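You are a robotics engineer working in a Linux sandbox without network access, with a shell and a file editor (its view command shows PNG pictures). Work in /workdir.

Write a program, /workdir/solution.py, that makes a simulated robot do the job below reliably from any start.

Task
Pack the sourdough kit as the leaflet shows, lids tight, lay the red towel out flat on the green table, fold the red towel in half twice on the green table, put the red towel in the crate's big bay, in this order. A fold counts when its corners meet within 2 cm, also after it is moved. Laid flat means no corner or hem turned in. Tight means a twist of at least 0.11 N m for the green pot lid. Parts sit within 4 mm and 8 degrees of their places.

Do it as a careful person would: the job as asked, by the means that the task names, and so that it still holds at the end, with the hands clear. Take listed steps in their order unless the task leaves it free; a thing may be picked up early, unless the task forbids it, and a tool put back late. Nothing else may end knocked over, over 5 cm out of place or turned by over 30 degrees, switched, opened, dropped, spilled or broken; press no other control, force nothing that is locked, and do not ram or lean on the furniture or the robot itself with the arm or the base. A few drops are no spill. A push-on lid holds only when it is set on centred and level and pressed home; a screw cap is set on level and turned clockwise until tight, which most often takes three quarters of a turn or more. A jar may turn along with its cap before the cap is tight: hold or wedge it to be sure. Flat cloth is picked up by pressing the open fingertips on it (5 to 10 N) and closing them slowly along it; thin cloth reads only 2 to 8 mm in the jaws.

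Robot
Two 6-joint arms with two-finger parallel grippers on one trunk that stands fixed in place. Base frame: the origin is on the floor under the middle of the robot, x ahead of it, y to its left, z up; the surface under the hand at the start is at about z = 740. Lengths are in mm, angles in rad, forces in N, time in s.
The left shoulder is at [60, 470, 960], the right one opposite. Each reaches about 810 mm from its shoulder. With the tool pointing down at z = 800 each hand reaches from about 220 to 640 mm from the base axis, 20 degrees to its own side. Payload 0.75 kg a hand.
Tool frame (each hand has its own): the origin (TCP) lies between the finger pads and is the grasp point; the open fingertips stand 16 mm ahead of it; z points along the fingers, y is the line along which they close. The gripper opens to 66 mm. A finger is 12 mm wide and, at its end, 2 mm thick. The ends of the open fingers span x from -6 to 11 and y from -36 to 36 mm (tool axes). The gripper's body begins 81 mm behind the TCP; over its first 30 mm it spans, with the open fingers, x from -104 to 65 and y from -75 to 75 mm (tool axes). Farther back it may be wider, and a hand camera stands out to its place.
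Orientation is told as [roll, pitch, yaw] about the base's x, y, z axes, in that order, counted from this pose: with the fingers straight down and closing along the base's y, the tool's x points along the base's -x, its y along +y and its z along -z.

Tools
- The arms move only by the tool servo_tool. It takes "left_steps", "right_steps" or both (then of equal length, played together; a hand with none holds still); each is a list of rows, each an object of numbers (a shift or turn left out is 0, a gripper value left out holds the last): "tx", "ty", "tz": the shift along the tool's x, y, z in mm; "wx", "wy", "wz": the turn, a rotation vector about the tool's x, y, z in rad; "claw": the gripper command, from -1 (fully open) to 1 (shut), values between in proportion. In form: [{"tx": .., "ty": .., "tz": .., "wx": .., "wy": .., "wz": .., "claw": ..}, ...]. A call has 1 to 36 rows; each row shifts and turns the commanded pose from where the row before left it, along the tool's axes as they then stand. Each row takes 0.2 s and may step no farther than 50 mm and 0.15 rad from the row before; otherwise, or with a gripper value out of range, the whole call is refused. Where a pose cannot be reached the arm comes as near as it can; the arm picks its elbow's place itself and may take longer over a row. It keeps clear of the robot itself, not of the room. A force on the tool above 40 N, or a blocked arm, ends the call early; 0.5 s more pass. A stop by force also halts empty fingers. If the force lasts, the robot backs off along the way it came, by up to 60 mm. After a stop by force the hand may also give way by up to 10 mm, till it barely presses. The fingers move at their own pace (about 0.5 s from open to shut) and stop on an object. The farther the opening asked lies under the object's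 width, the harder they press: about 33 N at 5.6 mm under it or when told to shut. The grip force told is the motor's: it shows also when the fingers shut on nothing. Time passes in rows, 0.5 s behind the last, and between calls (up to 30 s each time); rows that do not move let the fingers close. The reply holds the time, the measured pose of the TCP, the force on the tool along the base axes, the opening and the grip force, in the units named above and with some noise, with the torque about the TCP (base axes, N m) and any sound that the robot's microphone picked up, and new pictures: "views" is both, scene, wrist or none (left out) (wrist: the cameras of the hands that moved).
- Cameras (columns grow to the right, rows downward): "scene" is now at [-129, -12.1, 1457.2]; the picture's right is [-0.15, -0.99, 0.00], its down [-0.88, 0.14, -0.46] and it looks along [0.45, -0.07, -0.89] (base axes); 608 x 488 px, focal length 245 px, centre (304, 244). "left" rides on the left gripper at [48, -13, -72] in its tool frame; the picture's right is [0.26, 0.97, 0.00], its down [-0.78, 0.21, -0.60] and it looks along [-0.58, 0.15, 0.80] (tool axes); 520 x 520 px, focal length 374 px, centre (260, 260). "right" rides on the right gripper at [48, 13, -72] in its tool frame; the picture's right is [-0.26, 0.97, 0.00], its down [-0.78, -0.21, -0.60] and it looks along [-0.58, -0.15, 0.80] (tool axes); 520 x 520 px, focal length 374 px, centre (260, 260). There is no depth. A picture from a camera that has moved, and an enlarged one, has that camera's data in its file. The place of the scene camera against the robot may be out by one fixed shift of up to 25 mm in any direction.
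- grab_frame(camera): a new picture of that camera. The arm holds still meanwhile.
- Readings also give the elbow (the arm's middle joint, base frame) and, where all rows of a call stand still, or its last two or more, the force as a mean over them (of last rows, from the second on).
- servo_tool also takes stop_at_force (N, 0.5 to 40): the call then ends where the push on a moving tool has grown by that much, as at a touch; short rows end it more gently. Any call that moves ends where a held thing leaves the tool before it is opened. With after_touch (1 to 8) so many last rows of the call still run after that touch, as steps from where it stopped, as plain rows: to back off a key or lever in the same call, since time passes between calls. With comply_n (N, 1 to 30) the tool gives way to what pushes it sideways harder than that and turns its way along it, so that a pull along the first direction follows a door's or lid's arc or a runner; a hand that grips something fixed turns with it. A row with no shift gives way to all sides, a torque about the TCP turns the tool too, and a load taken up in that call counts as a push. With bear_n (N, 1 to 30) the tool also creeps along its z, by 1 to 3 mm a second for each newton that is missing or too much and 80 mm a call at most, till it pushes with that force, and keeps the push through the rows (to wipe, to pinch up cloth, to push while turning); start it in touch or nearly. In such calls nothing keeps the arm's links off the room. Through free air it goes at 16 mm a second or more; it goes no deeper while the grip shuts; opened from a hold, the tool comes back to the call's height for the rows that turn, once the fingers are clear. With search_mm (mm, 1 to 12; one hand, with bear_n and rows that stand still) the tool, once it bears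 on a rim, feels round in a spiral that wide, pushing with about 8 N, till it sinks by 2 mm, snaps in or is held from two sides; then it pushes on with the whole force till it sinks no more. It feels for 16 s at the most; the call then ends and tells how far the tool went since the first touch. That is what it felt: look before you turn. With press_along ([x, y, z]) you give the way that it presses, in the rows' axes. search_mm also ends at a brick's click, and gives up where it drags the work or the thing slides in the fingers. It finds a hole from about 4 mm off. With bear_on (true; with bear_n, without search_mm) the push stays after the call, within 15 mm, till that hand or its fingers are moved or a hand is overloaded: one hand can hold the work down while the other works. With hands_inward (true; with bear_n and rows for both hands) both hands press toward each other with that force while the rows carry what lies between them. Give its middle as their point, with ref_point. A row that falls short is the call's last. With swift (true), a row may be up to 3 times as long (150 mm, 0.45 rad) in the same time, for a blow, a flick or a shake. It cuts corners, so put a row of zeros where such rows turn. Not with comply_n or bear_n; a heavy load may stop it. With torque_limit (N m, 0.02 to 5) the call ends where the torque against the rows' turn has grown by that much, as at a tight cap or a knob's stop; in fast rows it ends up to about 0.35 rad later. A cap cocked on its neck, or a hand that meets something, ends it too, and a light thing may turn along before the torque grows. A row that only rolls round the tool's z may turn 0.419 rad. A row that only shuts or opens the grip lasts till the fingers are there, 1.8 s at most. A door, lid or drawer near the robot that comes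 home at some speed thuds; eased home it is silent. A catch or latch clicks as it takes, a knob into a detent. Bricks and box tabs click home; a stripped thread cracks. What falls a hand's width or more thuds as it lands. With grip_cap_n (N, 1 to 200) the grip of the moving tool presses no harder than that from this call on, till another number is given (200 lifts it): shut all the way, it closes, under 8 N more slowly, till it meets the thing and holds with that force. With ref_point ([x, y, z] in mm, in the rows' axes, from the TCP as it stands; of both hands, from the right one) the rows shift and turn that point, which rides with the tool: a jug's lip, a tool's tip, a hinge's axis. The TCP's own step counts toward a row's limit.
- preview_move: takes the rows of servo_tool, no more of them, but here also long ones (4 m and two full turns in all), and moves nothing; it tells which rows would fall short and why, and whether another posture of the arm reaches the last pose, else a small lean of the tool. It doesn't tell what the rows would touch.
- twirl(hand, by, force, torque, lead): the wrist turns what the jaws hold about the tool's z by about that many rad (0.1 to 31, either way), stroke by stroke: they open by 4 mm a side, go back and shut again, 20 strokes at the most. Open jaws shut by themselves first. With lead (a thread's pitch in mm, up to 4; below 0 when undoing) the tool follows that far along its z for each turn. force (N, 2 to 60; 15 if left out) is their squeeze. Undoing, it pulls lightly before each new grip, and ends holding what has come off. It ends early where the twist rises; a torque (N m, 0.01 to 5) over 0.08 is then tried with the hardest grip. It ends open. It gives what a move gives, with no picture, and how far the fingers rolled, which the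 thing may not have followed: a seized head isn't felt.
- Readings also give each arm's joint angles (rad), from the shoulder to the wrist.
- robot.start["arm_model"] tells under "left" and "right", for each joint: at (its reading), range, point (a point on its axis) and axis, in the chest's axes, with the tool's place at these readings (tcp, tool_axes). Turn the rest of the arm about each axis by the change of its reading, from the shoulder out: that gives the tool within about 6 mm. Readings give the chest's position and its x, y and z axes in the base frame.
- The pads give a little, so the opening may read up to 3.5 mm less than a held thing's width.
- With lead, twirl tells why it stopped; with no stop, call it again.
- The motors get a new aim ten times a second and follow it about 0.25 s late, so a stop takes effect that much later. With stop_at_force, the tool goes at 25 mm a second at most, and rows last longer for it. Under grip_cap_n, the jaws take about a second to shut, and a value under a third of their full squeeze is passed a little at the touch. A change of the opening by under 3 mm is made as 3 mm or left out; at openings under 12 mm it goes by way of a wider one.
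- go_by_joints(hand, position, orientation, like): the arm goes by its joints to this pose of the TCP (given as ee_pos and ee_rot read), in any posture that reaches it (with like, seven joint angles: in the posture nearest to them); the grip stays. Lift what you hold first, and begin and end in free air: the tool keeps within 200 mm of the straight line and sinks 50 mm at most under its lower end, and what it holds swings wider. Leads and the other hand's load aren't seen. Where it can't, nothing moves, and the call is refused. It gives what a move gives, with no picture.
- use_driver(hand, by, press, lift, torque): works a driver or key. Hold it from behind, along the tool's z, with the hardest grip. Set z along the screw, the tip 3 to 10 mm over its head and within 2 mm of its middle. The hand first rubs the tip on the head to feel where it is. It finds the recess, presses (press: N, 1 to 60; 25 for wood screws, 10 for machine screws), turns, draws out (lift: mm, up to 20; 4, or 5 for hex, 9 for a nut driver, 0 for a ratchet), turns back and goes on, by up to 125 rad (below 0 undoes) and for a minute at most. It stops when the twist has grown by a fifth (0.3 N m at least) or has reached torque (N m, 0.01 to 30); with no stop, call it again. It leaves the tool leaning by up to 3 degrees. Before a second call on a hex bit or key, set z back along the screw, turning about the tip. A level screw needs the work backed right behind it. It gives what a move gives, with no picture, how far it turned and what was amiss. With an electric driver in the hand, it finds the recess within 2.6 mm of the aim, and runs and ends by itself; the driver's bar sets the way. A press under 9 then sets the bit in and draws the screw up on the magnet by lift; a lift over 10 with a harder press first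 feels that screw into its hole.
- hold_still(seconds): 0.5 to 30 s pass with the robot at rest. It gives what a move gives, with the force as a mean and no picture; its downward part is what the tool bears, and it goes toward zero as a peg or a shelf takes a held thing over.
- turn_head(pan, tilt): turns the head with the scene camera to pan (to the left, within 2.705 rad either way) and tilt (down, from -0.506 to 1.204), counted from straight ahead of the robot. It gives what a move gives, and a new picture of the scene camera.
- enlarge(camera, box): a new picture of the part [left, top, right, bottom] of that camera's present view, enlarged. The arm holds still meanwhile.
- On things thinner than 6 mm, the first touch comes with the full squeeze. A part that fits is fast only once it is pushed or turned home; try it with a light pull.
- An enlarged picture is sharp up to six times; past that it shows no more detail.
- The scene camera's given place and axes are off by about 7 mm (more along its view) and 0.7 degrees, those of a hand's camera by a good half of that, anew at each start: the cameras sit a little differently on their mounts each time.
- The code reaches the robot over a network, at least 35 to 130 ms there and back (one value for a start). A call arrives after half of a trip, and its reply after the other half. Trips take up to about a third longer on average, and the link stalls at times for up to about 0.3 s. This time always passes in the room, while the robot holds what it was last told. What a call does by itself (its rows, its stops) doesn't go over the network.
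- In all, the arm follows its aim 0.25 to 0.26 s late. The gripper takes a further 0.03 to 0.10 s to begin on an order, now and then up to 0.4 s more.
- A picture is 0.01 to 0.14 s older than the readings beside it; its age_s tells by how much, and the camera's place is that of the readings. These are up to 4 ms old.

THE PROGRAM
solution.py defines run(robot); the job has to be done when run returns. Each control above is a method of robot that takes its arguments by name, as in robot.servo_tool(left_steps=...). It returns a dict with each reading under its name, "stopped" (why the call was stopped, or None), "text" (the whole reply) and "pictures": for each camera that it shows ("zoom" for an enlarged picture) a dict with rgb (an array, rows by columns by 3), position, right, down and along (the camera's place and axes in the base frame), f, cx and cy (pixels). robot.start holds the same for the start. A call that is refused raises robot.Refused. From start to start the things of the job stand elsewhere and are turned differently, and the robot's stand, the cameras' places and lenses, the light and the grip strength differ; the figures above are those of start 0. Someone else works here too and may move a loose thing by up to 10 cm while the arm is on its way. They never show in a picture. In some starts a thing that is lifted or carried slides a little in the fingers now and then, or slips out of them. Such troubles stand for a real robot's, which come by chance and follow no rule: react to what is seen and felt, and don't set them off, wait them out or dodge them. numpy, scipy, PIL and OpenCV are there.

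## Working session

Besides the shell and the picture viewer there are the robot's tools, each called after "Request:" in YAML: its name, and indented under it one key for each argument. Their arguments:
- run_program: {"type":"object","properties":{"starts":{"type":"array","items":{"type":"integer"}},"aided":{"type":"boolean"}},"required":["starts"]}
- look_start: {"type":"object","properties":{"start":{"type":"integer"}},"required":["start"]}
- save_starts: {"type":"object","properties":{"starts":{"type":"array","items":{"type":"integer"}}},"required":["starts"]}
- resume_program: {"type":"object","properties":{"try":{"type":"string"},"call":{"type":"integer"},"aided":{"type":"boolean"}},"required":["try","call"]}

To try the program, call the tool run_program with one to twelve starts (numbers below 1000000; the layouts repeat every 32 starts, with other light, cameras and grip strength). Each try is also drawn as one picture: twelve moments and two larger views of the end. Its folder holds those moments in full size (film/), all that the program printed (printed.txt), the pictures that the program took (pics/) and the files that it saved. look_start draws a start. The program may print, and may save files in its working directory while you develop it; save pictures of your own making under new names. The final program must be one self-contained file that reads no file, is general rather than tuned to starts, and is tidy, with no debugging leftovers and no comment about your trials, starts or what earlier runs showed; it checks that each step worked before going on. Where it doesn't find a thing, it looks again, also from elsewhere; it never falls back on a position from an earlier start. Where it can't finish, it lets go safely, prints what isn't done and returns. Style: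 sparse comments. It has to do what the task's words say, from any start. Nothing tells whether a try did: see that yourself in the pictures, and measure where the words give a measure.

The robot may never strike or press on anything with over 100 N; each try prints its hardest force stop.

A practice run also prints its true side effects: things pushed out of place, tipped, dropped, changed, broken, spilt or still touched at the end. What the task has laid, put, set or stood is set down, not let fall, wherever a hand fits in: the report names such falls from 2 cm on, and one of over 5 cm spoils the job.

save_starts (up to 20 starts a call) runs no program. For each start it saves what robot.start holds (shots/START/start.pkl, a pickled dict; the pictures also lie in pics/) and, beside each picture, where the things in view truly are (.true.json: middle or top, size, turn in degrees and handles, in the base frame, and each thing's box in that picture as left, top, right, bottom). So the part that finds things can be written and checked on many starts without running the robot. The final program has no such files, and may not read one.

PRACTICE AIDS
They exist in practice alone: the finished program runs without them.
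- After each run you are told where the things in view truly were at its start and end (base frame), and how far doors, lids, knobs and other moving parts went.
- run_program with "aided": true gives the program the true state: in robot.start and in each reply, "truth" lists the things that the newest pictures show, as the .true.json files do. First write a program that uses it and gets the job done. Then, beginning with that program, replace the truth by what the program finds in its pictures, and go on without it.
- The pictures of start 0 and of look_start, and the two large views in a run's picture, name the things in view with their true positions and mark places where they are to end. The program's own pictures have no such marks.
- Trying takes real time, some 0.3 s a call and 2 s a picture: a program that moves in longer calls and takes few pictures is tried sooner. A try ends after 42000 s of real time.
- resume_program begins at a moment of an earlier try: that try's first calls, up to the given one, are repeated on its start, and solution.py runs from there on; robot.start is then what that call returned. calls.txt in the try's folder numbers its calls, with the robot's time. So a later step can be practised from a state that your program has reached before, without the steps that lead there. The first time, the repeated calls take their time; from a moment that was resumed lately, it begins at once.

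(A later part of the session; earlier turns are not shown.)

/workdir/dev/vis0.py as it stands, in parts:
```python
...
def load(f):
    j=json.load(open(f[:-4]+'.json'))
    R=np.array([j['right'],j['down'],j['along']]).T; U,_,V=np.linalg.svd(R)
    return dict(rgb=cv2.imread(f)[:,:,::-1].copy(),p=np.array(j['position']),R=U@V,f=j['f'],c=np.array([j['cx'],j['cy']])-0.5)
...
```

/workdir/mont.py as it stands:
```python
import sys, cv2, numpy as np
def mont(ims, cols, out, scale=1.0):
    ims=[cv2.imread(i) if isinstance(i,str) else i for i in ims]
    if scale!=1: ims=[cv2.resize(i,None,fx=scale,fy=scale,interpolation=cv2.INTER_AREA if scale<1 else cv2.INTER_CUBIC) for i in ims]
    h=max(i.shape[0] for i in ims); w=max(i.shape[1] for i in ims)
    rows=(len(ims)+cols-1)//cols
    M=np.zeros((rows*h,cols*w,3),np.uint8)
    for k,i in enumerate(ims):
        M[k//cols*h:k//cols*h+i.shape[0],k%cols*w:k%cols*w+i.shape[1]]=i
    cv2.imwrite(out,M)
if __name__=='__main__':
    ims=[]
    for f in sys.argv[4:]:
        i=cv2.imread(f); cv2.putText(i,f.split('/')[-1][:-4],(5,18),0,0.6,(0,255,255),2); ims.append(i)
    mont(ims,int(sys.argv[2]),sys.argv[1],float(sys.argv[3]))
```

View /workdir/v/a.png

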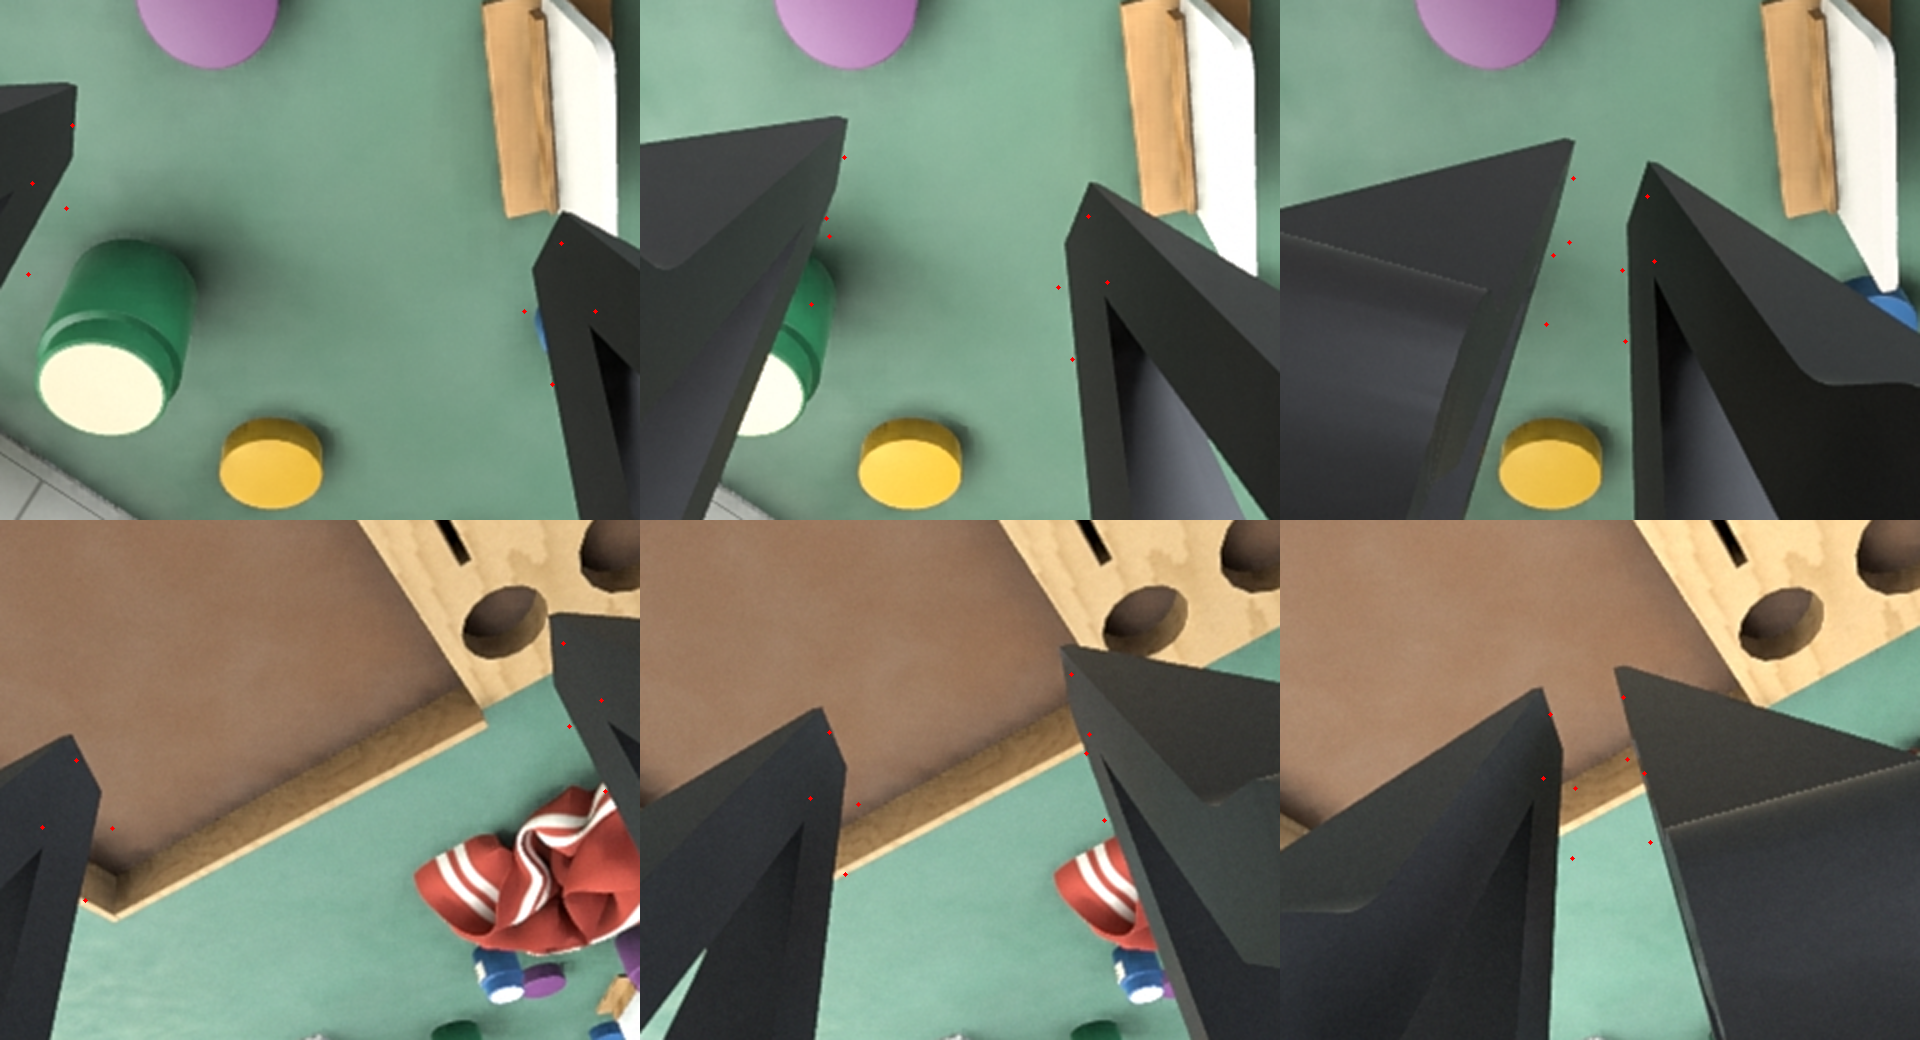

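```bash
mkdir -p /workdir/src && cd /workdir && cat > src/10_geom.py <<'E'
"""Packs the sourdough kit, lays out and folds the red towel and puts it in the crate's bay."""
import cv2
import numpy as np
from scipy import ndimage
from scipy.spatial.transform import Rotation

TABLE = 740.0
DEG = np.pi / 180
X, Y, Z = np.eye(3)
norm = np.linalg.norm


class Trouble(Exception):
    """A step did not work."""


# ---------------------------------------------------------------- geometry

def spin(vector):
    return Rotation.from_rotvec(vector).as_matrix()


def pose(p=(0, 0, 0), R=np.eye(3)):
    T = np.eye(4)
    T[:3, :3], T[:3, 3] = R, p
    return T


def standing(xy, yaw=0.0, z=TABLE):
    return pose([xy[0], xy[1], z], spin(yaw * Z))


def inverse(T):
    return pose(-T[:3, :3].T @ T[:3, 3], T[:3, :3].T)


def carry(T, points):
    return np.asarray(points, float) @ T[:3, :3].T + T[:3, 3]


def shifted(T, by):
    return pose(T[:3, 3] + by, T[:3, :3])


def nudged(T, twist):
    return pose(T[:3, 3] + twist[:3], spin(twist[3:]) @ T[:3, :3])


def gap(A, B):
    return np.r_[B[:3, 3] - A[:3, 3], Rotation.from_matrix(B[:3, :3] @ A[:3, :3].T).as_rotvec()]


def unit(v):
    v = np.asarray(v, float)
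    return v / (norm(v, axis=-1, keepdims=True) + 1e-12)


def wrap(angle):
    return (angle + np.pi) % (2 * np.pi) - np.pi


def bearing(v):
    return np.arctan2(v[1], v[0])


def heading(angle):
    return np.array([np.cos(angle), np.sin(angle), 0.0])


def tilt(T):
    return np.arccos(np.clip(T[2, 2], -1, 1))


def spread(*sigmas):
    """Covariance of a twist from three deviations in mm and three in degrees."""
    return np.diag((np.array(sigmas, float) * [1, 1, 1, DEG, DEG, DEG] + 1e-5) ** 2)


def downward(yaw, lean=0.0):
    """Tool axes with the fingers pointing down, leaning toward the bearing yaw."""
    return spin(yaw * Z) @ spin((np.pi - lean) * Y)
E
cat > src/20_view.py <<'E'
# ---------------------------------------------------------------- pictures

# Each tint is a stretch in the plane of log(R/G) and log(B/G), with a tolerance.
TINTS = {
    'table': ((-.22, -.13), (-.29, -.19), .10),
    'green': ((-.60, -.28), (-1.2, -.48), .19),
    'yellow': ((.17, -.72), (.32, -1.9), .20),
    'blue': ((-.36, .24), (-.8, .55), .20),
    'purple': ((.22, .22), (.65, .65), .16),
    'red': ((.66, -.13), (1.7, -.3), .24),
    'wood': ((.12, -.24), (.30, -.60), .11),
    'grey': ((.01, -.07), (-.01, .06), .10),
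}


class View:
    """A picture and the pose T of its camera."""

    def __init__(self, rgb, T, f, centre):
        self.T, self.f, self.centre = T, f, np.asarray(centre) - 0.5
        self.rgb = cv2.GaussianBlur(np.asarray(rgb, np.float32), (0, 0), 0.8)
        self.size = np.array(self.rgb.shape[1::-1])
        self.clear = np.ones(self.rgb.shape[:2], np.float32)
        logs = np.log(self.rgb + 6)
        self.chroma = logs[..., ::2] - logs[..., 1:2]
        usual = np.float32([-.255, -.155])
        table = self.chroma[::4, ::4].reshape(-1, 2)
        table = table[norm(table - usual, axis=1) < .16]
        if len(table) > 200:
            self.chroma -= np.median(table, 0) - usual
        self.maps = {}

    @property
    def eye(self):
        return self.T[:3, 3]

    def tint(self, name):
        if name not in self.maps:
            if name == 'white':
                self.maps[name] = self.tint('grey') * np.clip(self.rgb[..., 1] / 40 - 2, 0, 1)
            else:
                a, b, tolerance = map(np.float32, TINTS[name])
                along = np.clip((self.chroma - a) @ (b - a) / ((b - a) @ (b - a)), 0, 1)
                off = norm(self.chroma - a - along[..., None] * (b - a), axis=2)
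                self.maps[name] = np.clip(2 - 1.5 * off / tolerance, 0, 1)
        return self.maps[name]

    def project(self, points):
        d = (np.asarray(points) - self.eye) @ self.T[:3, :3]
        return d[..., :2] / np.maximum(d[..., 2:], 1) * self.f + self.centre

    def onto(self, pixels, z):
        d = (np.asarray(pixels) - self.centre) / self.f @ self.T[:3, :2].T + self.T[:3, 2]
        return self.eye + d * (z - self.eye[2]) / d[..., 2:]

    def sees(self, points):
        return sample(self.clear, self.project(points)) > 0.99


def sample(image, pixels):
    grid = np.asarray(pixels, np.float32)
    if not grid.size:
        return np.zeros(grid.shape[:-1] + image.shape[2:])
    values = cv2.remap(image, grid.reshape(-1, grid.shape[-2], 2), None, cv2.INTER_LINEAR)
    return values.reshape(grid.shape[:-1] + image.shape[2:])


def camera_pose(picture):
    axes = np.array([picture['right'], picture['down'], picture['along']], float).T
    return pose(picture['position'], Rotation.from_matrix(axes).as_matrix())


def blobs(mask, least):
    """The connected patches of a mask, largest first."""
    count, labels, stats, _ = cv2.connectedComponentsWithStats(np.uint8(mask))
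    order = sorted(range(1, count), key=lambda k: -stats[k, 4])
    return [labels == k for k in order if stats[k, 4] >= least]


# ---------------------------------------------------------------- shapes

def drum(radius, low, high):
    return np.array([-radius, -radius, low]), np.array([radius, radius, high]), True


def block(low, high):
    return np.array(low, float), np.array(high, float), False


def line(a, b, out, step):
    """Edge samples: each a point, the edge's direction and the way out of the coloured side."""
    a, b = np.array(a, float), np.array(b, float)
    count = int(np.clip(norm(b - a) / step, 1, 120))
    points = a + (np.arange(count)[:, None] + 0.5) / count * (b - a)
    return np.stack(np.broadcast_arrays(points, unit(b - a), out), 1)


def ring(centre, radius, step, outward=1.0, rise=0.0):
    angles = np.linspace(0, 2 * np.pi, int(2 * np.pi * radius / step) + 6, endpoint=False)
    radial = np.c_[np.cos(angles), np.sin(angles), 0 * angles]
    return np.stack([centre + radius * radial, np.cross(Z, radial), outward * radial + rise * Z], 1)


def drum_outline(low, high, eye, step):
    radius, edges = high[0], []
    for z, side in ((low[2], -1), (high[2], 1)):
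        rim = ring(z * Z, radius, step, 0.7, 0.7 * side)
        wall_shows = rim[:, 0, :2] @ eye[:2] > radius ** 2
        edges.append(rim[wall_shows != (side * (eye[2] - z) > 0)])
    if norm(eye[:2]) > radius:
        for side in (-1, 1):
            out = heading(bearing(eye) + side * np.arccos(radius / norm(eye[:2])))
            edges.append(line(radius * out + low[2] * Z, radius * out + high[2] * Z, out, step))
    return edges


def block_outline(low, high, eye, step):
    faces = [(k, side, bound[k]) for k in range(3) for side, bound in ((-1, low), (1, high))]
    edges = []
    for i, si, ci in faces:
        for j, sj, cj in faces:
            if i != j and si * (eye[i] - ci) > 0 >= sj * (eye[j] - cj):
                a, b, out = low.copy(), high.copy(), np.zeros(3)
                a[[i, j]] = b[[i, j]] = ci, cj
                out[[i, j]] = 0.7 * si, 0.7 * sj
                edges.append(line(a, b, out, step))
    return edges


class Thing:
    """A rigid thing made of drums and blocks; T is the pose of the middle of its foot."""

    def __init__(self, name, tint, solids, rims=(), seat=None):
        self.name, self.tint, self.solids, self.rims, self.seat = name, tint, solids, rims, seat
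        self.radius = max(high[0] for _, high, _ in solids)
        self.height = max(high[2] for _, high, _ in solids)
        self.T = None

    @property
    def foot(self):
        return self.T[:3, 3]

    @property
    def middle(self):
        return carry(self.T, self.height / 2 * Z)

    def cast(self, eye, points):
        """Where the rays from the eye first meet the thing; 1 is at the points."""
        back = inverse(self.T)
        o = carry(back, eye)
        d = carry(back, points) - o + 1e-9
        first = np.full(len(d), np.inf)
        for low, high, is_round in self.solids:
            a, b = (low - o) / d, (high - o) / d
            near, far = np.minimum(a, b).max(1), np.maximum(a, b).min(1)
            if is_round:
                A, B = (d[:, :2] ** 2).sum(1), d[:, :2] @ o[:2]
                root = np.sqrt(np.maximum(B * B - A * (o[:2] @ o[:2] - high[0] ** 2), 0))
                near, far = np.maximum(near, (-B - root) / A), np.minimum(far, (root - B) / A)
            first = np.where((0 < near) & (near < far), np.minimum(first, near), first)
        return first

    def contour(self, eye, step):
        return np.vstack([edge for low, high, is_round in self.solids
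                          for edge in (drum_outline if is_round else block_outline)(low, high, eye, step)])

    def markings(self, step):
        return [ring(np.array(centre, float), radius, step, -1.0) for centre, radius in self.rims]

    def outline(self, view):
        step = 4 * norm(view.eye - self.middle) / view.f
        contour = self.contour(carry(inverse(self.T), view.eye), step)
        edges = np.vstack([contour] + self.markings(step)) @ self.T[:3, :3].T
        edges[:, 0] += self.foot
        meets = self.cast(view.eye, edges[:, 0] + 0.8 * edges[:, 2])
        return edges[np.where(np.arange(len(edges)) < len(contour), np.isinf(meets), meets > 0.999)]


class Crate(Thing):
    DECK, FLOOR = 23.0, 5.0
    HOLES = ((-78, -161, 27.3), (0, -161, 24.85), (78, -161, 22.4), (78, -95, 19.9), (-82, -95, 20.4))
    SLOT = np.array([0, -93.0, 0])
    BAY = np.array([0, 62.0, FLOOR])

    def __init__(self):
        solids = [block((-126, -195, 0), (126, -65, self.DECK)), block((-126, 187, 0), (126, 195, 36)),
                  block((-126, -65, 0), (-118, 195, 36)), block((118, -65, 0), (126, 195, 36))]
        super().__init__('crate', 'wood', solids, [((x, y, self.DECK), r) for x, y, r in self.HOLES])

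    def contour(self, eye, step):
        edges = super().contour(eye, step)
        inside = (np.abs(edges[:, 0, :2]) < (125, 194)).all(1)
        edges[inside, 0, 2] = np.maximum(edges[inside, 0, 2], self.FLOOR)
        return edges

    def markings(self, step):
        slot = self.SLOT + self.DECK * Z
        sides = [line(slot + side * across - along, slot + side * across + along, -side * unit(across), step)
                 for across, along in ((3.05 * Y, 40 * X), (41.3 * X, 2 * Y)) for side in (-1, 1)]
        return super().markings(step) + sides


class Table(Thing):
    def __init__(self):
        super().__init__('table', 'table', [block((-340, -590, -25), (340, 590, 0))])

    def contour(self, eye, step):
        edges = super().contour(eye, step)
        return edges[edges[:, 0, 2] > -0.1]


# ---------------------------------------------------------------- fitting shapes to pictures

def trace(view, thing, others=()):
    """The thing's visible edge points, their pixels and their outward normals in the picture."""
    edges = thing.outline(view)
    edges = edges[view.sees(edges[:, 0])]
    for other in others:
        if other is not thing:
            behind = np.inf if other.tint == thing.tint else 1.0
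            edges = edges[(other.cast(view.eye, edges[:, 0] + 1.5 * edges[:, 2] + 1.5 * Z) >= behind)
                          & (other.cast(view.eye, edges[:, 0] - edges[:, 2] + 1.5 * Z) >= 1.0)]
    pixels = view.project(edges[:, 0])
    normals = unit(view.project(edges[:, 0] + edges[:, 1]) - pixels)[:, ::-1] * (1, -1)
    outward = ((view.project(edges[:, 0] + edges[:, 2]) - pixels) * normals).sum(1)
    return edges[:, 0], pixels, normals * np.sign(outward)[:, None]


def probe(view, tint, pixels, normals, reach):
    """How far out along each normal the picture's edge lies, and how distinct it is (0 to 1)."""
    steps = np.arange(-reach - 2.5, reach + 2.6, 0.5)
    grid = pixels[:, None] + steps[:, None] * normals[:, None]
    rgb, member = sample(view.rgb, grid), sample(view.tint(tint), grid)
    change = (rgb[:, 3:-5] - rgb[:, 5:-3]) / (rgb.mean((1, 2), keepdims=True) + 20)
    inside, outside = member[:, :-8], member[:, 8:]
    if tint in ('wood', 'white'):
        contrast = np.maximum(change[..., 0], 0)
        fitting = inside * np.minimum(contrast * 12, 1)
    else:
        contrast = norm(change, axis=2)
        fitting = np.maximum(inside - outside, 0)
    clear = sample(view.clear, grid)
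    fitting = fitting * (clear[:, :-8] * clear[:, 8:] > 0.99)
    steps = steps[4:-4]
    best = (contrast * fitting * np.exp(-0.5 * (steps / reach) ** 2))[:, 1:-1].argmax(1) + 1
    rows = np.arange(len(best))
    a, b, c = (contrast[rows, best + k] for k in (-1, 0, 1))
    return steps[best] + 0.5 * np.clip((c - a) / np.maximum(4 * b - 2 * a - 2 * c, 1e-4), -1, 1), fitting[rows, best]


def match(view, traces, reach, width=3):
    """The shift of the traced outlines, within reach pixels, that best agrees with the tints."""
    span = np.arange(-(reach // width), reach // width + 1) * width
    shifts = np.stack(np.meshgrid(span, span), -1).reshape(-1, 1, 2)
    score, count = np.zeros(len(shifts)), 8
    for tint, (_, pixels, normals) in traces:
        if len(pixels):
            some = slice(None, None, 1 + len(pixels) // 120)
            at, out = pixels[some] + shifts, width * normals[some]
            inside, outside = sample(view.tint(tint), at - out), sample(view.tint(tint), at + out)
            if tint == 'wood':
                darker = sample(view.rgb, at + out)[..., 0] / (sample(view.rgb, at - out)[..., 0] + 1)
                outside = outside * np.clip(5 * darker - 3.7, 0, 1)
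            score += (inside * (1 - outside) * sample(view.clear, at + out)).sum(1)
            count += at.shape[1]
    best = score.argmax()
    return score[best] / count, shifts[best, 0]


def align(view, loose, others=(), camera=spread(0, 0, 0, 0, 0, 0), reaches=(6, 4, 2.5, 2), start=None):
    """Moves the camera and the loose things ({thing: covariance}) till their edges meet the picture's.

    Returns the share of each thing's outline that was found, and the camera's new covariance."""
    bodies = [view] + list(loose)
    origins = [view.T if start is None else start] + [thing.T for thing in loose]
    prior = np.zeros((6 * len(bodies),) * 2)
    for k, covariance in enumerate([camera] + list(loose.values())):
        prior[6 * k:6 * k + 6, 6 * k:6 * k + 6] = np.linalg.inv(covariance)
    found, normal = dict.fromkeys(loose, 0.0), prior
    for reach in reaches:
        slopes, offsets, strengths = [], [], []
        for k, thing in enumerate(loose, 1):
            points, pixels, normals = trace(view, thing, others)
            if len(points) < 4:
                continue
            offset, strength = probe(view, thing.tint, pixels, normals, reach)
            found[thing] = ((strength > 0.3) & (np.abs(offset) < 1.5)).sum() / (len(points) + 8)
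            depth = (points - view.eye) @ view.T[:3, 2]
            pull = np.c_[view.f * normals, -((pixels - view.centre) * normals).sum(1)] / depth[:, None]
            pull = pull @ view.T[:3, :3].T
            slope = np.zeros((len(points), len(prior)))
            slope[:, :6] = -np.c_[pull, np.cross(points - view.eye, pull)]
            slope[:, 6 * k:6 * k + 6] = np.c_[pull, np.cross(points - thing.foot, pull)]
            slopes.append(slope)
            offsets.append(offset)
            strengths.append(strength * (strength > 0.2))
        if not slopes:
            break
        slope, offset, strength = np.vstack(slopes), np.concatenate(offsets), np.concatenate(strengths)
        gone = np.concatenate([gap(origin, body.T) for origin, body in zip(origins, bodies)])
        step = np.zeros(len(prior))
        for scale in (1, 0.5, 0.35, 0.3):
            weight = strength / (1 + ((offset - slope @ step) / (scale * reach)) ** 2) ** 2
            normal = slope.T @ (weight[:, None] * slope) + prior
            step = np.linalg.solve(normal, slope.T @ (weight * offset) - prior @ gone)
        for body, twist in zip(bodies, step.reshape(-1, 6)):
            body.T = nudged(body.T, twist)
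    return found, np.linalg.inv(normal)[:6, :6]
E
cat > build.py <<'E'
import sys,glob,re
# build.py [final] [extra files...]
args=sys.argv[1:]; final='final' in args; extra=[a for a in args if a.endswith('.py')]
out=next((a[2:] for a in args if a.startswith('o=')),'solution.py')
parts=[open(f).read().rstrip('\n') for f in sorted(glob.glob('/workdir/src/*.py'))]
s='\n\n\n'.join(parts)+'\n'
if final: s=''.join(l for l in s.splitlines(True) if '#DBG' not in l)
else: s+='\n\n'+open('/workdir/dev/dbg.py').read()+''.join('\n\n'+open(f).read() for f in extra)
open(out,'w').write(s); compile(s,out,'exec')
E
cat > dev/dbg.py <<'E'
def draw(view, things, others=(), scale=1):
    I = cv2.resize(np.uint8(view.rgb[..., ::-1] * (0.6 + 0.4 * view.clear[..., None])), None, fx=scale, fy=scale, interpolation=cv2.INTER_CUBIC)
    for t in things:
        if t.T is None: continue
        P, u, n = trace(view, t, others)
        if len(P) < 2: continue
        o, s = probe(view, t.tint, u, n, 2)
        for a, oo, ss in zip(u, o, s):
            cv2.circle(I, tuple(int(x) for x in ((a + .5) * scale - .5) * 16), 14, (255, 255, 0) if ss > .3 and abs(oo) < 1.5 else (0, 0, 255), -1, cv2.LINE_AA, 4)
    return I
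E
cat > dev/lib.py <<'E'
import sys,glob,json,pickle,time
sys.path.insert(0,'/workdir')
from mont import mont
for f in sorted(glob.glob('/workdir/src/*.py'))+['/workdir/dev/dbg.py']: exec(compile(open(f).read(),f,'exec'))
np.set_printoptions(precision=2,suppress=True,linewidth=200)
def pic(f):
    j=json.load(open(f[:-4]+'.json')); j['rgb']=cv2.imread(f)[:,:,::-1].copy(); return j
def vw(f):
    j=pic(f); return View(j['rgb'],camera_pose(j),j['f'],(j['cx'],j['cy']))
def tw(g): return g*[1,1,1,1/DEG,1/DEG,1/DEG]
def reading(r,h): return pose(r[h+'_ee_pos'],Rotation.from_euler('xyz',r[h+'_ee_rot']).as_matrix()@np.diag([-1.,1,-1]))
def truthT(t):
    if 'top' in t: return standing(t['top'])
    return standing(t['centre'],t['yaw']*DEG,t['foot_top_z'][0])
E
cat > dev/t1.py <<'E'
from lib import *
def pot(n,t,d,h): return Thing(n,t,[drum(d/2,0,h-13),drum(d/2-2.5,h-13,h)],[((0,0,h),d/2-4.5)])
def lid(t,d): return Thing(t+' pot lid',t,[drum(d/2,0,14.5)])
def things():
    return [pot('starter pot','green',52,62),pot('flour pot','yellow',47,56),pot('seed pot','purple',42,50),pot('salt pot','blue',37,44),lid('green',54),lid('yellow',49),lid('purple',44),lid('blue',39),
      Thing('round flour brush','wood',[drum(18,0,22),drum(19,22,34),drum(12,42,55)]),Thing('small bowl scraper','white',[block((-40,-2,0),(40,2,60))]),Thing('scraper rest','wood',[block((-40,-20,0),(40,20,6)),block((-36,-7,6),(36,7,18))])]
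if __name__=='__main__':
  ims=[]
  for s in (1,3,24):
    d=f'/workdir/runs/006_start{s}'; L=pickle.load(open(d+'/log.pkl','rb')); TR={t['name']:t for t in L[1][2]['truth']}
    TH=things(); c=Crate(); c.name='sourdough kit crate'; tb=Table(); tb.name='green table'
    for t in TH+[c,tb]: t.T=truthT(TR[t.name])
    for f in ('004','013'):
        v=vw(f'{d}/pics/{f}_zoom.png'); T0=v.T
        t0=time.time()
        sc,sh=match(v,[(t.tint,trace(v,t,TH)) for t in TH+[c]],45)
        v.T=v.T@pose(R=spin(np.array([sh[1],-sh[0],0])/v.f))
        fo,C=align(v,{t:spread(.3,.3,0,0,0,.3*(t is not tb)) for t in TH+[c,tb]},TH,spread(15,15,15,1,1,1),start=T0)
        print(s,f,sc,sh,tw(gap(T0,v.T)),np.array(list(fo.values())),time.time()-t0)
        ims.append(draw(v,TH+[c,tb],TH,1.5))
  mont(ims[:4],2,'/workdir/v/a.png')
E
cd dev && python3 t1.py
```

```text
1 004 0.61524613794074 [ 3 -3] [-4.64  8.61  3.27 -0.92 -0.18  0.48] [0.51 0.49 0.35 0.51 0.7  0.45 0.8  0.4  0.29 0.58 0.35 0.   0.42] 0.2662997245788574
1 013 0.8335660737136315 [3 0] [ -8.09 -20.71   2.4    0.38   0.05   1.88] [0.   0.   0.   0.   0.   0.   0.   0.   0.   0.   0.   0.85 0.23] 0.16266870498657227
3 004 0.6842178669381649 [21 -6] [-5.68 41.2  -5.22 -1.5  -0.21  0.1 ] [0.   0.5  0.42 0.64 0.   0.   0.71 0.84 0.38 0.83 0.72 0.   0.39] 0.21936345100402832
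3 013 0.717125187075235 [33 -6] [ 0.67 21.8  16.12  0.43  1.04  0.53] [0.   0.   0.   0.   0.   0.   0.   0.   0.   0.   0.   0.8  0.58] 0.17337846755981445
24 004 0.7033462036132813 [-15   3] [ 6.2   3.39  2.26 -0.94  0.06 -0.42] [0.48 0.37 0.26 0.49 0.47 0.52 0.19 0.76 0.84 0.74 0.71 0.   0.43] 0.25572872161865234
24 013 0.8935390881129673 [-12  -3] [ -0.38 -19.11   5.58   0.02   0.55   0.82] [0.   0.   0.   0.   0.   0.   0.   0.   0.   0.   0.   0.79 0.18] 0.16980552673339844
```

View /workdir/v/a.png

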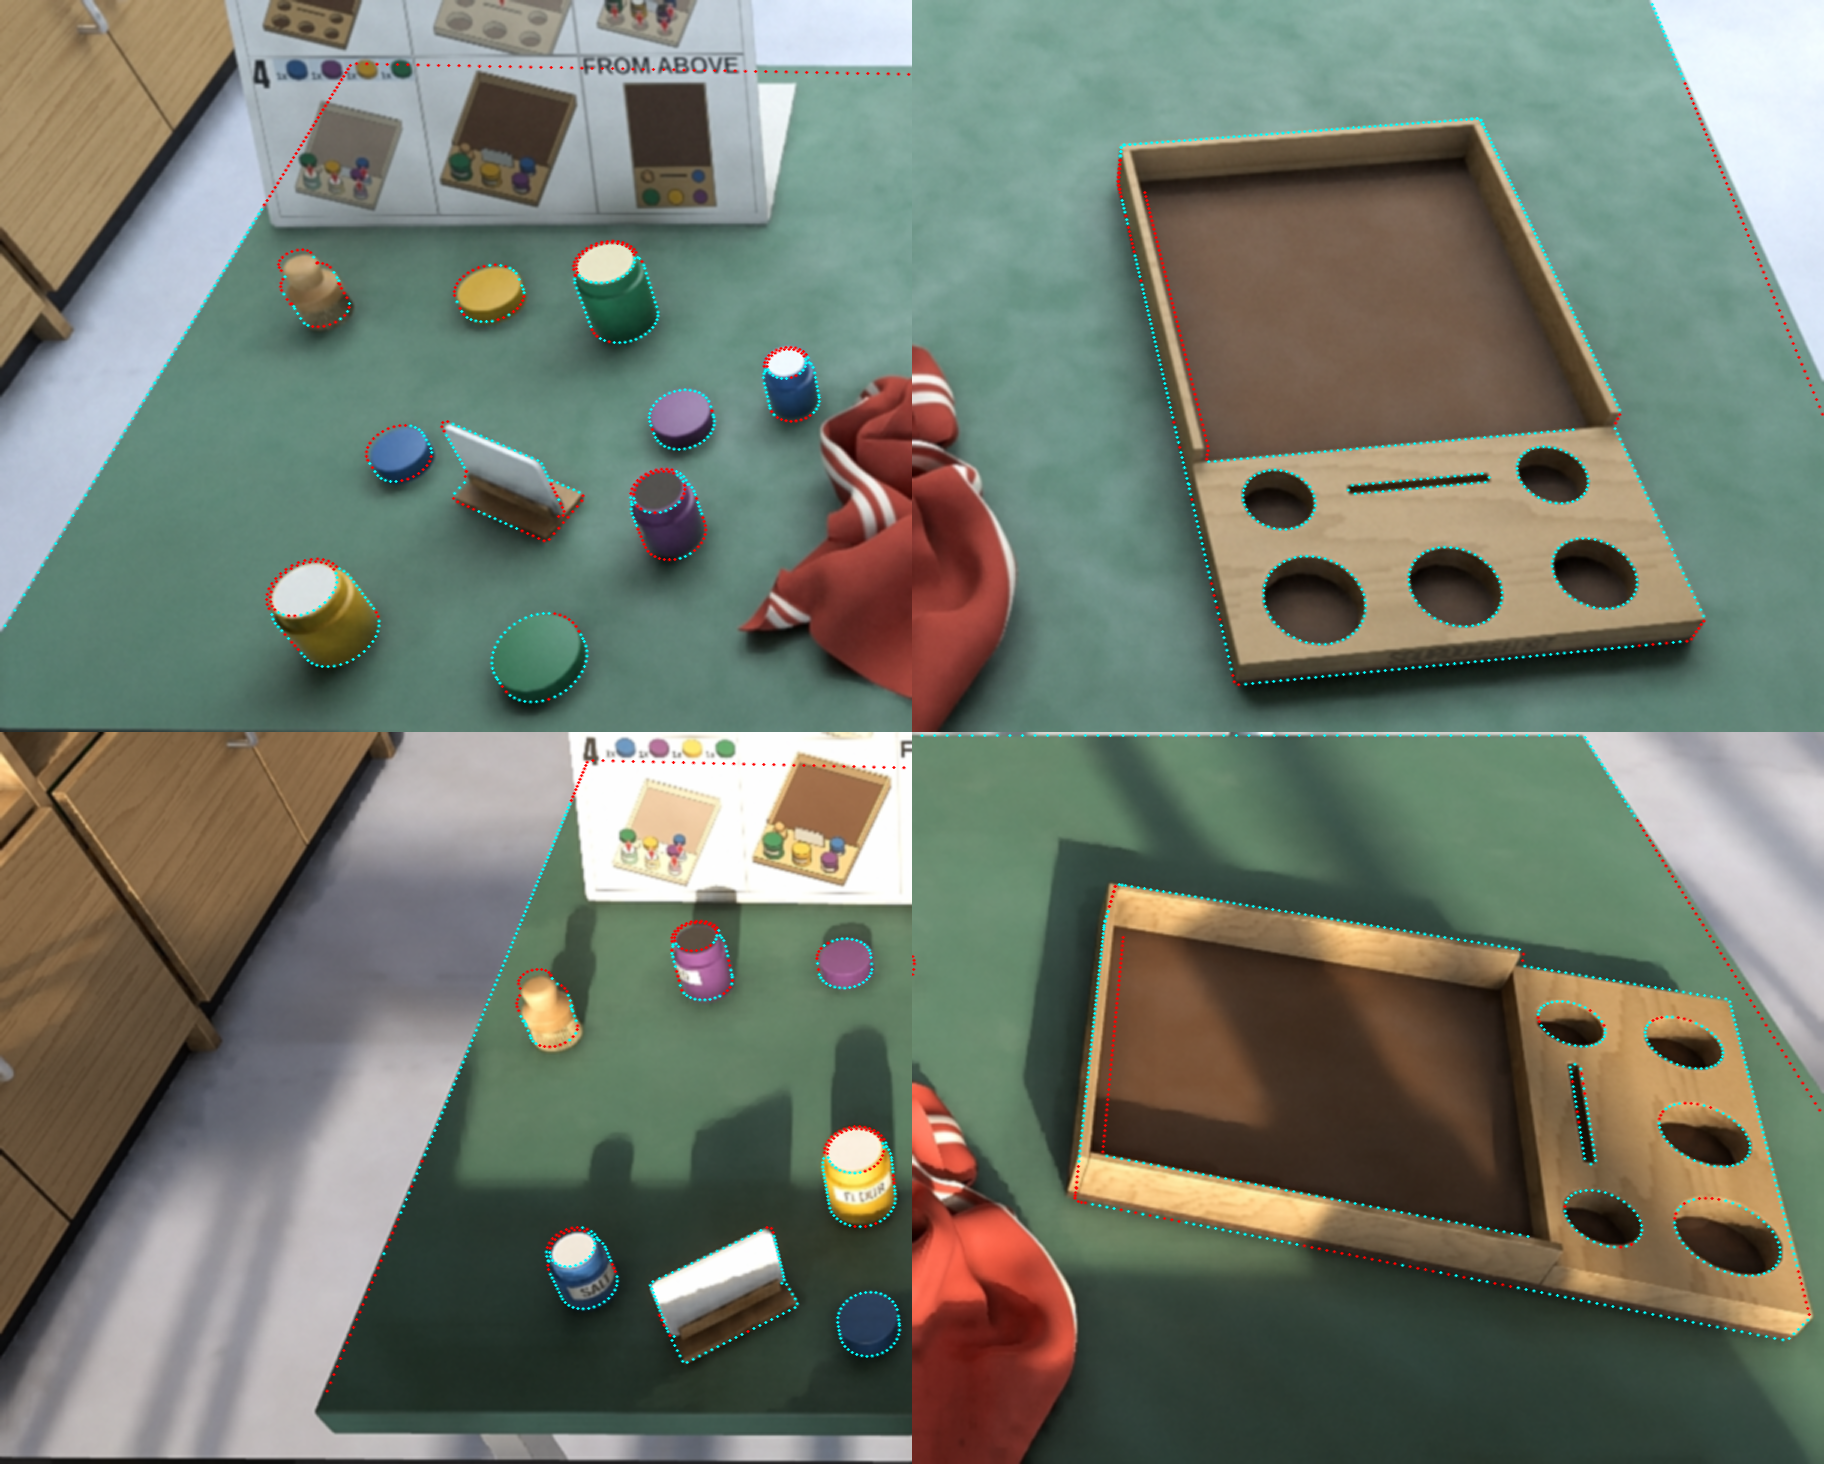

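```bash
cd /workdir && python3 - <<'E'
import re
s=open('src/20_view.py').read()
s=s.replace("block((-126, 187, 0)","block((-126, 190, 0)").replace("(-118, 195, 36)), block((118, -65, 0)","(-121, 195, 36)), block((121, -65, 0)")
s=s.replace('''# ---------------------------------------------------------------- fitting shapes''','''class Fingers(Thing):
    """The two wedges of a gripper, in its tool frame."""
    G = [6.0, -6.0, 0.2, 0.2, 0.5, 1.5, 16.0, 0.0]

    def __init__(self, opening):
        super().__init__('fingers', 'grey', [drum(1, 0, 1)])
        self.opening, self.T = opening, pose()

    def hulls(self, view, length):
        g = self.G
        for side in (-1, 1):
            corners = np.array([[x, side * (self.opening / 2 + g[7] + y), g[6] - d] for d in (0, length)
                                for x in (g[0] + g[2] * d, g[1] - g[3] * d) for y in (0, g[5] + g[4] * d)])
            yield corners[cv2.convexHull(np.float32(view.project(corners)), returnPoints=False)[:, 0]]

    def outline(self, view):
        edges = np.vstack([line(a, b, unit(np.cross(b - a, a - view.eye)), 0.8)
                           for hull in self.hulls(view, 30) for a, b in zip(hull, np.roll(hull, -1, 0))])
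        return edges[edges[:, 0, 2] > -6]

    def mask(self, view):
        for hull in self.hulls(view, 75):
            corners = np.int32(view.project(hull))
            cv2.fillConvexPoly(view.clear, corners, 0.0)
            cv2.polylines(view.clear, [corners], True, 0.0, 5)


# ---------------------------------------------------------------- fitting shapes''')
open('src/20_view.py','w').write(s)
E
cat > dev/t2.py <<'E'
from lib import *
from scipy.optimize import least_squares
sets=[]
for s in (1,3,5,8,11,15,23,24):
    d=f'/workdir/runs/006_start{s}'; L=[l for l in pickle.load(open(d+'/log.pkl','rb')) if l[1].get('views')=='wrist']
    for h in('left','right'):
        F=sorted(glob.glob(f'{d}/pics/*{h}.png'))[1:]
        sets.append((s,h,[(F[i],L[i][2]) for i in (0,1,2)]))
for s in range(32):
    if s in (1,3,5,8,11,15,23,24): continue
    r=pickle.load(open(f'/workdir/shots/{s}/start.pkl','rb')); r.pop('pictures')
    for h in('left','right'): sets.append((s,h,[(f'/workdir/shots/{s}/pics/000_{h}.png',r)]))
V=[]
for s,h,ps in sets:
    vs=[]
    for f,r in ps:
        v=vw(f); v.T=inverse(reading(r,h))@v.T; v.T0=v.T; v.fg=Fingers(r[h+'_grip_width']); v.tint('grey'); del v.chroma; vs.append(v)
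    v=vs[0]; sc,sh=match(v,[('grey',trace(v,v.fg))],40); v.T=v.T@pose([*(-sh*95/v.f),0]); V.append(vs)
G=np.array(Fingers.G)
for it,reach in enumerate((14,10,8,6,4,3,2,2)):
    n=8+6*len(V); A=np.zeros((n,n)); b=np.zeros(n); res=[]
    for k,vs in enumerate(V):
        ix=np.r_[0:8,8+6*k:14+6*k]
        for v in vs:
            v.T=vs[0].T; Fingers.G=G; P,u,nn=trace(v,v.fg); o,st=probe(v,'grey',u,nn,reach); w=st*(st>.3)/(1+(o/reach*2)**2)**2
            dep=(P-v.eye)@v.T[:3,2]; pull=(np.c_[v.f*nn,-((u-v.centre)*nn).sum(1)]/dep[:,None])@v.T[:3,:3].T
            dd=G[6]-P[:,2]; fx=(P[:,0]-(G[1]-G[3]*dd))/(G[0]-G[1]+(G[2]+G[3])*dd); sg=np.sign(P[:,1]); fy=(abs(P[:,1])-v.fg.opening/2-G[7])/(G[5]+G[4]*dd)
            J=np.c_[pull[:,0]*fx,pull[:,0]*(1-fx),pull[:,0]*fx*dd,-pull[:,0]*(1-fx)*dd,pull[:,1]*sg*fy*dd,pull[:,1]*sg*fy,pull[:,2],pull[:,1]*sg,-pull,-np.cross(P-v.eye,pull)]
            A[np.ix_(ix,ix)]+=J.T@(w[:,None]*J); b[ix]+=J.T@(w*o); res+=list(abs(o[st>.3]))
        Pi=np.linalg.inv(spread(2.5,2.5,2.5,.3,.3,.3)); A[8+6*k:14+6*k,8+6*k:14+6*k]+=Pi; b[8+6*k:14+6*k]-=Pi@gap(vs[0].T0,vs[0].T)
    A[:8,:8]+=np.eye(8)*.1
    x=np.linalg.solve(A,b); G=G+x[:8]
    for k,vs in enumerate(V): vs[0].T=nudged(vs[0].T,x[8+6*k:14+6*k])
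    print(G.round(3).tolist(),np.median(res))
E=np.array([tw(gap(vs[0].T0,vs[0].T)) for vs in V]); print(E[:16]); print(E[0::2].mean(0),E[1::2].mean(0),E.std(0))
N=np.array([np.r_[vs[0].T0[:3,3],Rotation.from_matrix(vs[0].T0[:3,:3]).as_rotvec()/DEG] for vs in V]); print(N[0::2].mean(0),N[0::2].std(0),N[1::2].mean(0))
Fingers.G=G; ims=[]
for vs in V[2:4]:
    for v in vs: v.T=vs[0].T; I=draw(v,[v.fg]); v.fg.mask(v); I[v.clear<.5,0]=90; ims.append(I)
mont(ims,3,'/workdir/v/a.png')
E
cd dev && python3 t2.py
```

```text
[7.686, -3.156, 0.227, 0.174, 0.368, 1.034, 18.713, 0.64] 2.4283876046538353
[7.66, -2.94, 0.227, 0.163, 0.367, 0.694, 19.015, 0.728] 0.6910341531038284
[7.71, -2.827, 0.227, 0.163, 0.365, 0.65, 18.885, 0.725] 0.5
[7.819, -2.684, 0.225, 0.165, 0.371, 0.648, 18.637, 0.701] 0.5
[7.927, -2.569, 0.221, 0.166, 0.38, 0.639, 18.419, 0.666] 0.44111163914203644
[8.017, -2.458, 0.218, 0.169, 0.389, 0.64, 18.229, 0.63] 0.3969204053282738
[8.125, -2.324, 0.213, 0.173, 0.402, 0.626, 18.014, 0.587] 0.3543648198246956
[8.191, -2.205, 0.211, 0.177, 0.409, 0.677, 17.835, 0.542] 0.3319813311100006
[[-1.13  1.31 -2.88  0.52  0.04 -0.17]
 [-0.03  0.46 -3.6  -0.2   0.21  0.  ]
 [-5.14  0.66  6.08  0.57 -0.21  0.51]
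 [ 1.63 -2.03  0.36 -0.43 -0.13  0.05]
 [-1.26  4.49  6.39  0.31  0.35 -0.55]
 [ 9.03 -4.64 -6.43 -0.7   0.47  0.14]
 [-0.62 -4.55 -7.37  0.2   0.22 -0.13]
 [-2.57 -0.78 -0.41 -0.07 -0.04 -0.2 ]
 [ 5.6  -0.25 -3.52  0.59  0.23 -0.44]
 [-1.52 -4.79  3.32  0.02  0.2  -0.37]
 [ 1.17  1.19 -1.95  0.28 -0.05 -0.06]
 [ 2.91  0.95 -1.08 -0.53  0.21 -0.37]
 [ 0.94 -0.77 -1.71  0.57  0.05 -0.29]
 [ 2.43  0.35  2.48  0.11  0.06  0.01]
 [-1.54 -0.3   3.93  0.62 -0.19 -0.  ]
 [ 6.45  2.81 -6.45 -0.38 -0.12 -0.09]]
[-0.36 -0.6  -0.13  0.4  -0.02 -0.11] [ 0.36 -0.79  0.14 -0.36  0.02 -0.06] [3.69 2.88 3.84 0.44 0.17 0.29]
[ 48.53 -12.59 -72.81 -31.15 -23.97  72.44] [0.16 0.15 0.15 0.07 0.07 0.07] [ 48.39  12.99 -73.08 -25.69 -33.36 100.79]
```

View /workdir/v/a.png

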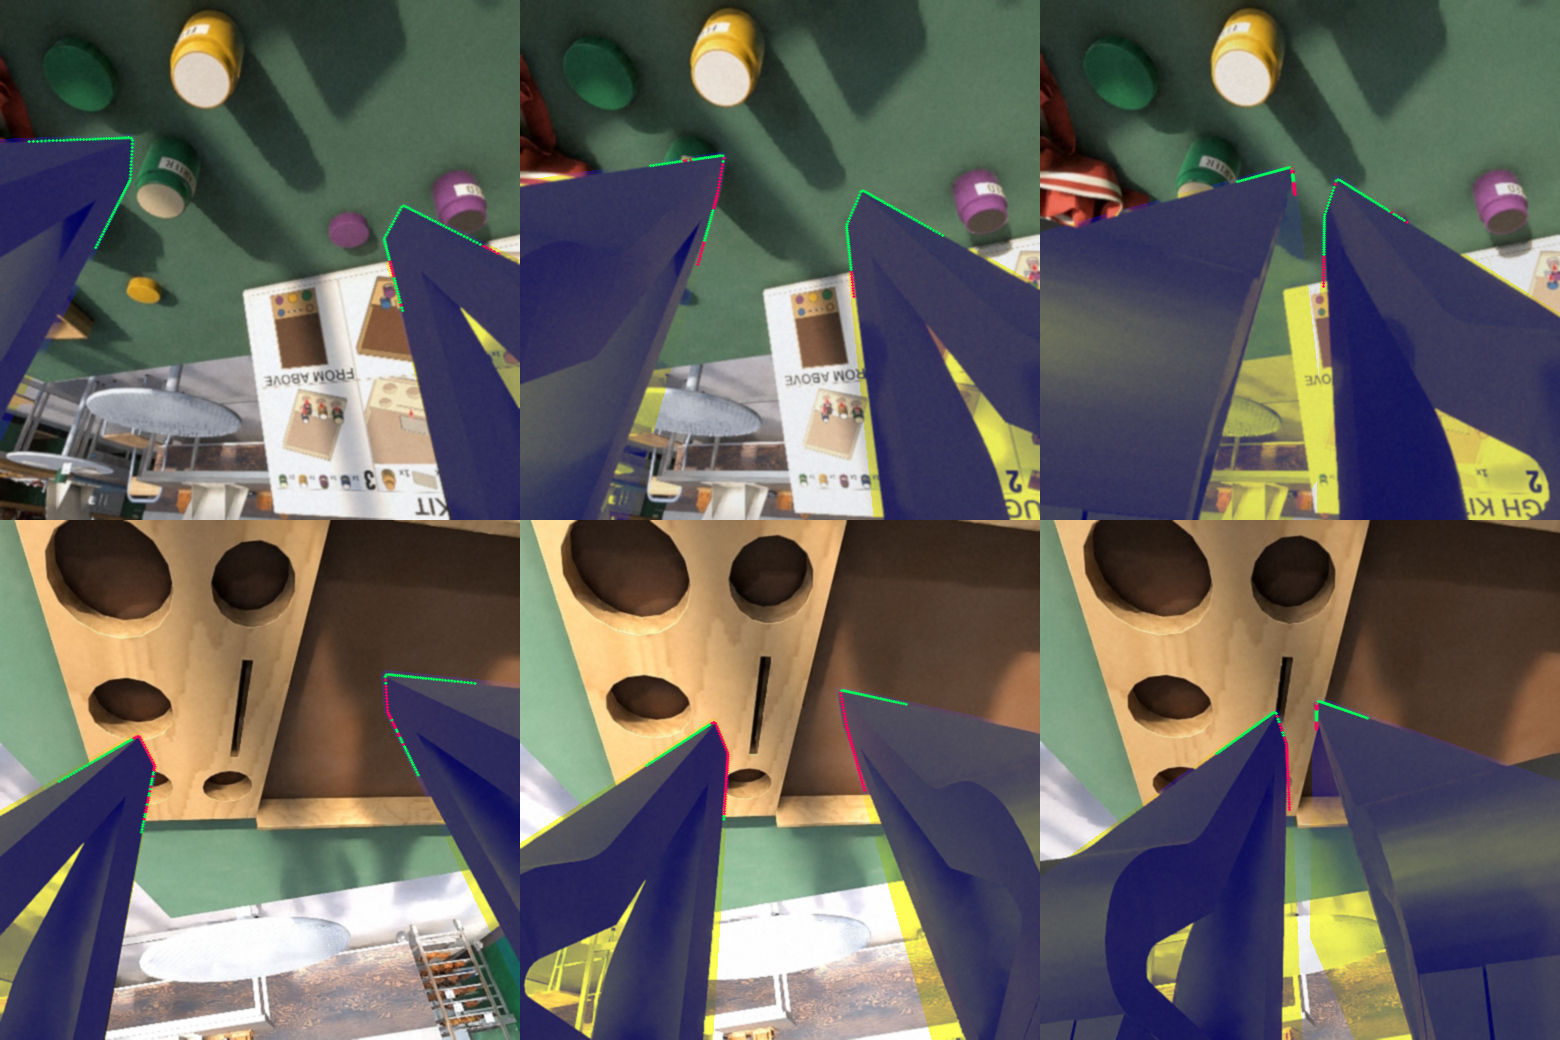

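```bash
cd /workdir && python3 - <<'E'
s=open('src/20_view.py').read()
a=s.index('def probe('); b=s.index('def match(')
s=s[:a]+'''def probe(view, tint, pixels, normals, reach):
    """How far out along each normal the picture's edge lies, and how distinct it is (0 to 1)."""
    steps = np.arange(-reach - 3.5, reach + 3.6, 0.5)
    grid = pixels[:, None] + steps[:, None] * normals[:, None]
    beside = normals[:, None, ::-1] * (1.2, -1.2)
    rgb = (sample(view.rgb, grid + beside) + sample(view.rgb, grid - beside)) / 2
    member, clear = sample(view.tint(tint), grid), sample(view.clear, grid) > 0.99
    change = (rgb[:, 4:-8] - rgb[:, 8:-4]) / (rgb.mean((1, 2), keepdims=True) + 20)
    contrast = norm(change, axis=2)
    fitting = np.maximum(member[:, :-12] - member[:, 12:], 0)
    if tint in ('wood', 'white'):
        fitting = np.maximum(fitting, member[:, :-12] * np.minimum(change[..., 0] * 8, 1))
    fitting *= clear[:, :-12] & clear[:, 12:]
    before, middle, after = contrast[:, :-2], contrast[:, 1:-1], contrast[:, 2:]
    fitting = fitting[:, 1:-1] * (middle >= np.maximum(before, after))
    offsets = steps[7:-7] + (after - before) / np.maximum(8 * middle - 4 * before - 4 * after, 1e-3)
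    best = np.arange(len(pixels)), (middle * fitting * np.exp(-0.5 * (steps[7:-7] / reach) ** 2)).argmax(1)
    return np.clip(offsets[best], -reach, reach), fitting[best]


'''+s[b:]
open('src/20_view.py','w').write(s)
s=open('dev/t2.py').read()
s=s.replace("(14,10,8,6,4,3,2,2)","(14,10,8,8,6,6,4,3,2,2)").replace("G=np.array(Fingers.G)","G=np.array(Fingers.G)").replace("sets=[]","sets=[]; Fingers.G=[8.191, -2.205, 0.211, 0.177, 0.409, 0.677, 17.835, 0.542]")
s=s.replace("I=draw(v,[v.fg]); v.fg.mask(v); I[v.clear<.5,0]=90; ims.append(I)","ims.append(draw(v,[v.fg],scale=2)[240:640,200:840])").replace("V[2:4]","V[2:6]")
open('dev/t2.py','w').write(s)
E
cd dev && python3 t2.py
```

```text
[7.59, -2.947, 0.232, 0.161, 0.354, 0.886, 18.254, 0.807] 2.515665903221816
[7.769, -2.677, 0.227, 0.162, 0.365, 0.811, 17.956, 0.711] 0.4934518034569919
[7.867, -2.544, 0.226, 0.166, 0.368, 0.817, 17.748, 0.654] 0.373086541891098
[7.917, -2.483, 0.225, 0.167, 0.369, 0.844, 17.631, 0.622] 0.3319268524646759
[7.963, -2.443, 0.223, 0.168, 0.374, 0.843, 17.541, 0.602] 0.31989501416683197
[7.974, -2.417, 0.223, 0.168, 0.373, 0.861, 17.495, 0.585] 0.3101135417819023
[8.042, -2.35, 0.22, 0.17, 0.381, 0.844, 17.368, 0.561] 0.3025733530521393
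[8.118, -2.268, 0.217, 0.173, 0.39, 0.827, 17.222, 0.533] 0.28855379670858383
[8.223, -2.157, 0.212, 0.178, 0.404, 0.789, 17.021, 0.506] 0.2629971355199814
[8.402, -1.942, 0.21, 0.183, 0.41, 0.805, 16.928, 0.477] 0.2490970641374588
[[-0.97  1.29 -3.77  0.48  0.08 -0.14]
 [ 0.18  0.39 -4.25 -0.24  0.14  0.03]
 [-5.04  0.69  5.45  0.57 -0.18  0.53]
 [ 1.75 -2.03 -0.29 -0.41 -0.12  0.05]
 [-1.07  4.48  5.64  0.32  0.33 -0.55]
 [ 9.19 -4.63 -7.12 -0.67  0.44  0.13]
 [-0.53 -5.23 -8.12 -0.07  0.24 -0.3 ]
 [-2.43 -0.63 -1.04  0.01 -0.04 -0.16]
 [ 5.77 -0.26 -4.21  0.57  0.23 -0.44]
 [-1.37 -5.    2.6  -0.07  0.22 -0.45]
 [ 1.34  1.31 -2.62  0.31 -0.06 -0.01]
 [ 3.16  1.11 -1.9  -0.38  0.17 -0.39]
 [ 1.09 -0.85 -2.43  0.54  0.05 -0.32]
 [ 2.64  0.5   1.44  0.15  0.11  0.05]
 [-1.41 -0.34  3.24  0.59 -0.17 -0.01]
 [ 6.62  2.9  -7.16 -0.35 -0.13 -0.07]]
[-0.39 -0.27  0.07  0.37 -0.02 -0.02] [ 0.38 -0.91 -0.07 -0.37  0.02 -0.08] [3.83 2.73 3.71 0.43 0.17 0.28]
[ 48.53 -12.59 -72.81 -31.15 -23.97  72.44] [0.16 0.15 0.15 0.07 0.07 0.07] [ 48.39  12.99 -73.08 -25.69 -33.36 100.79]
```

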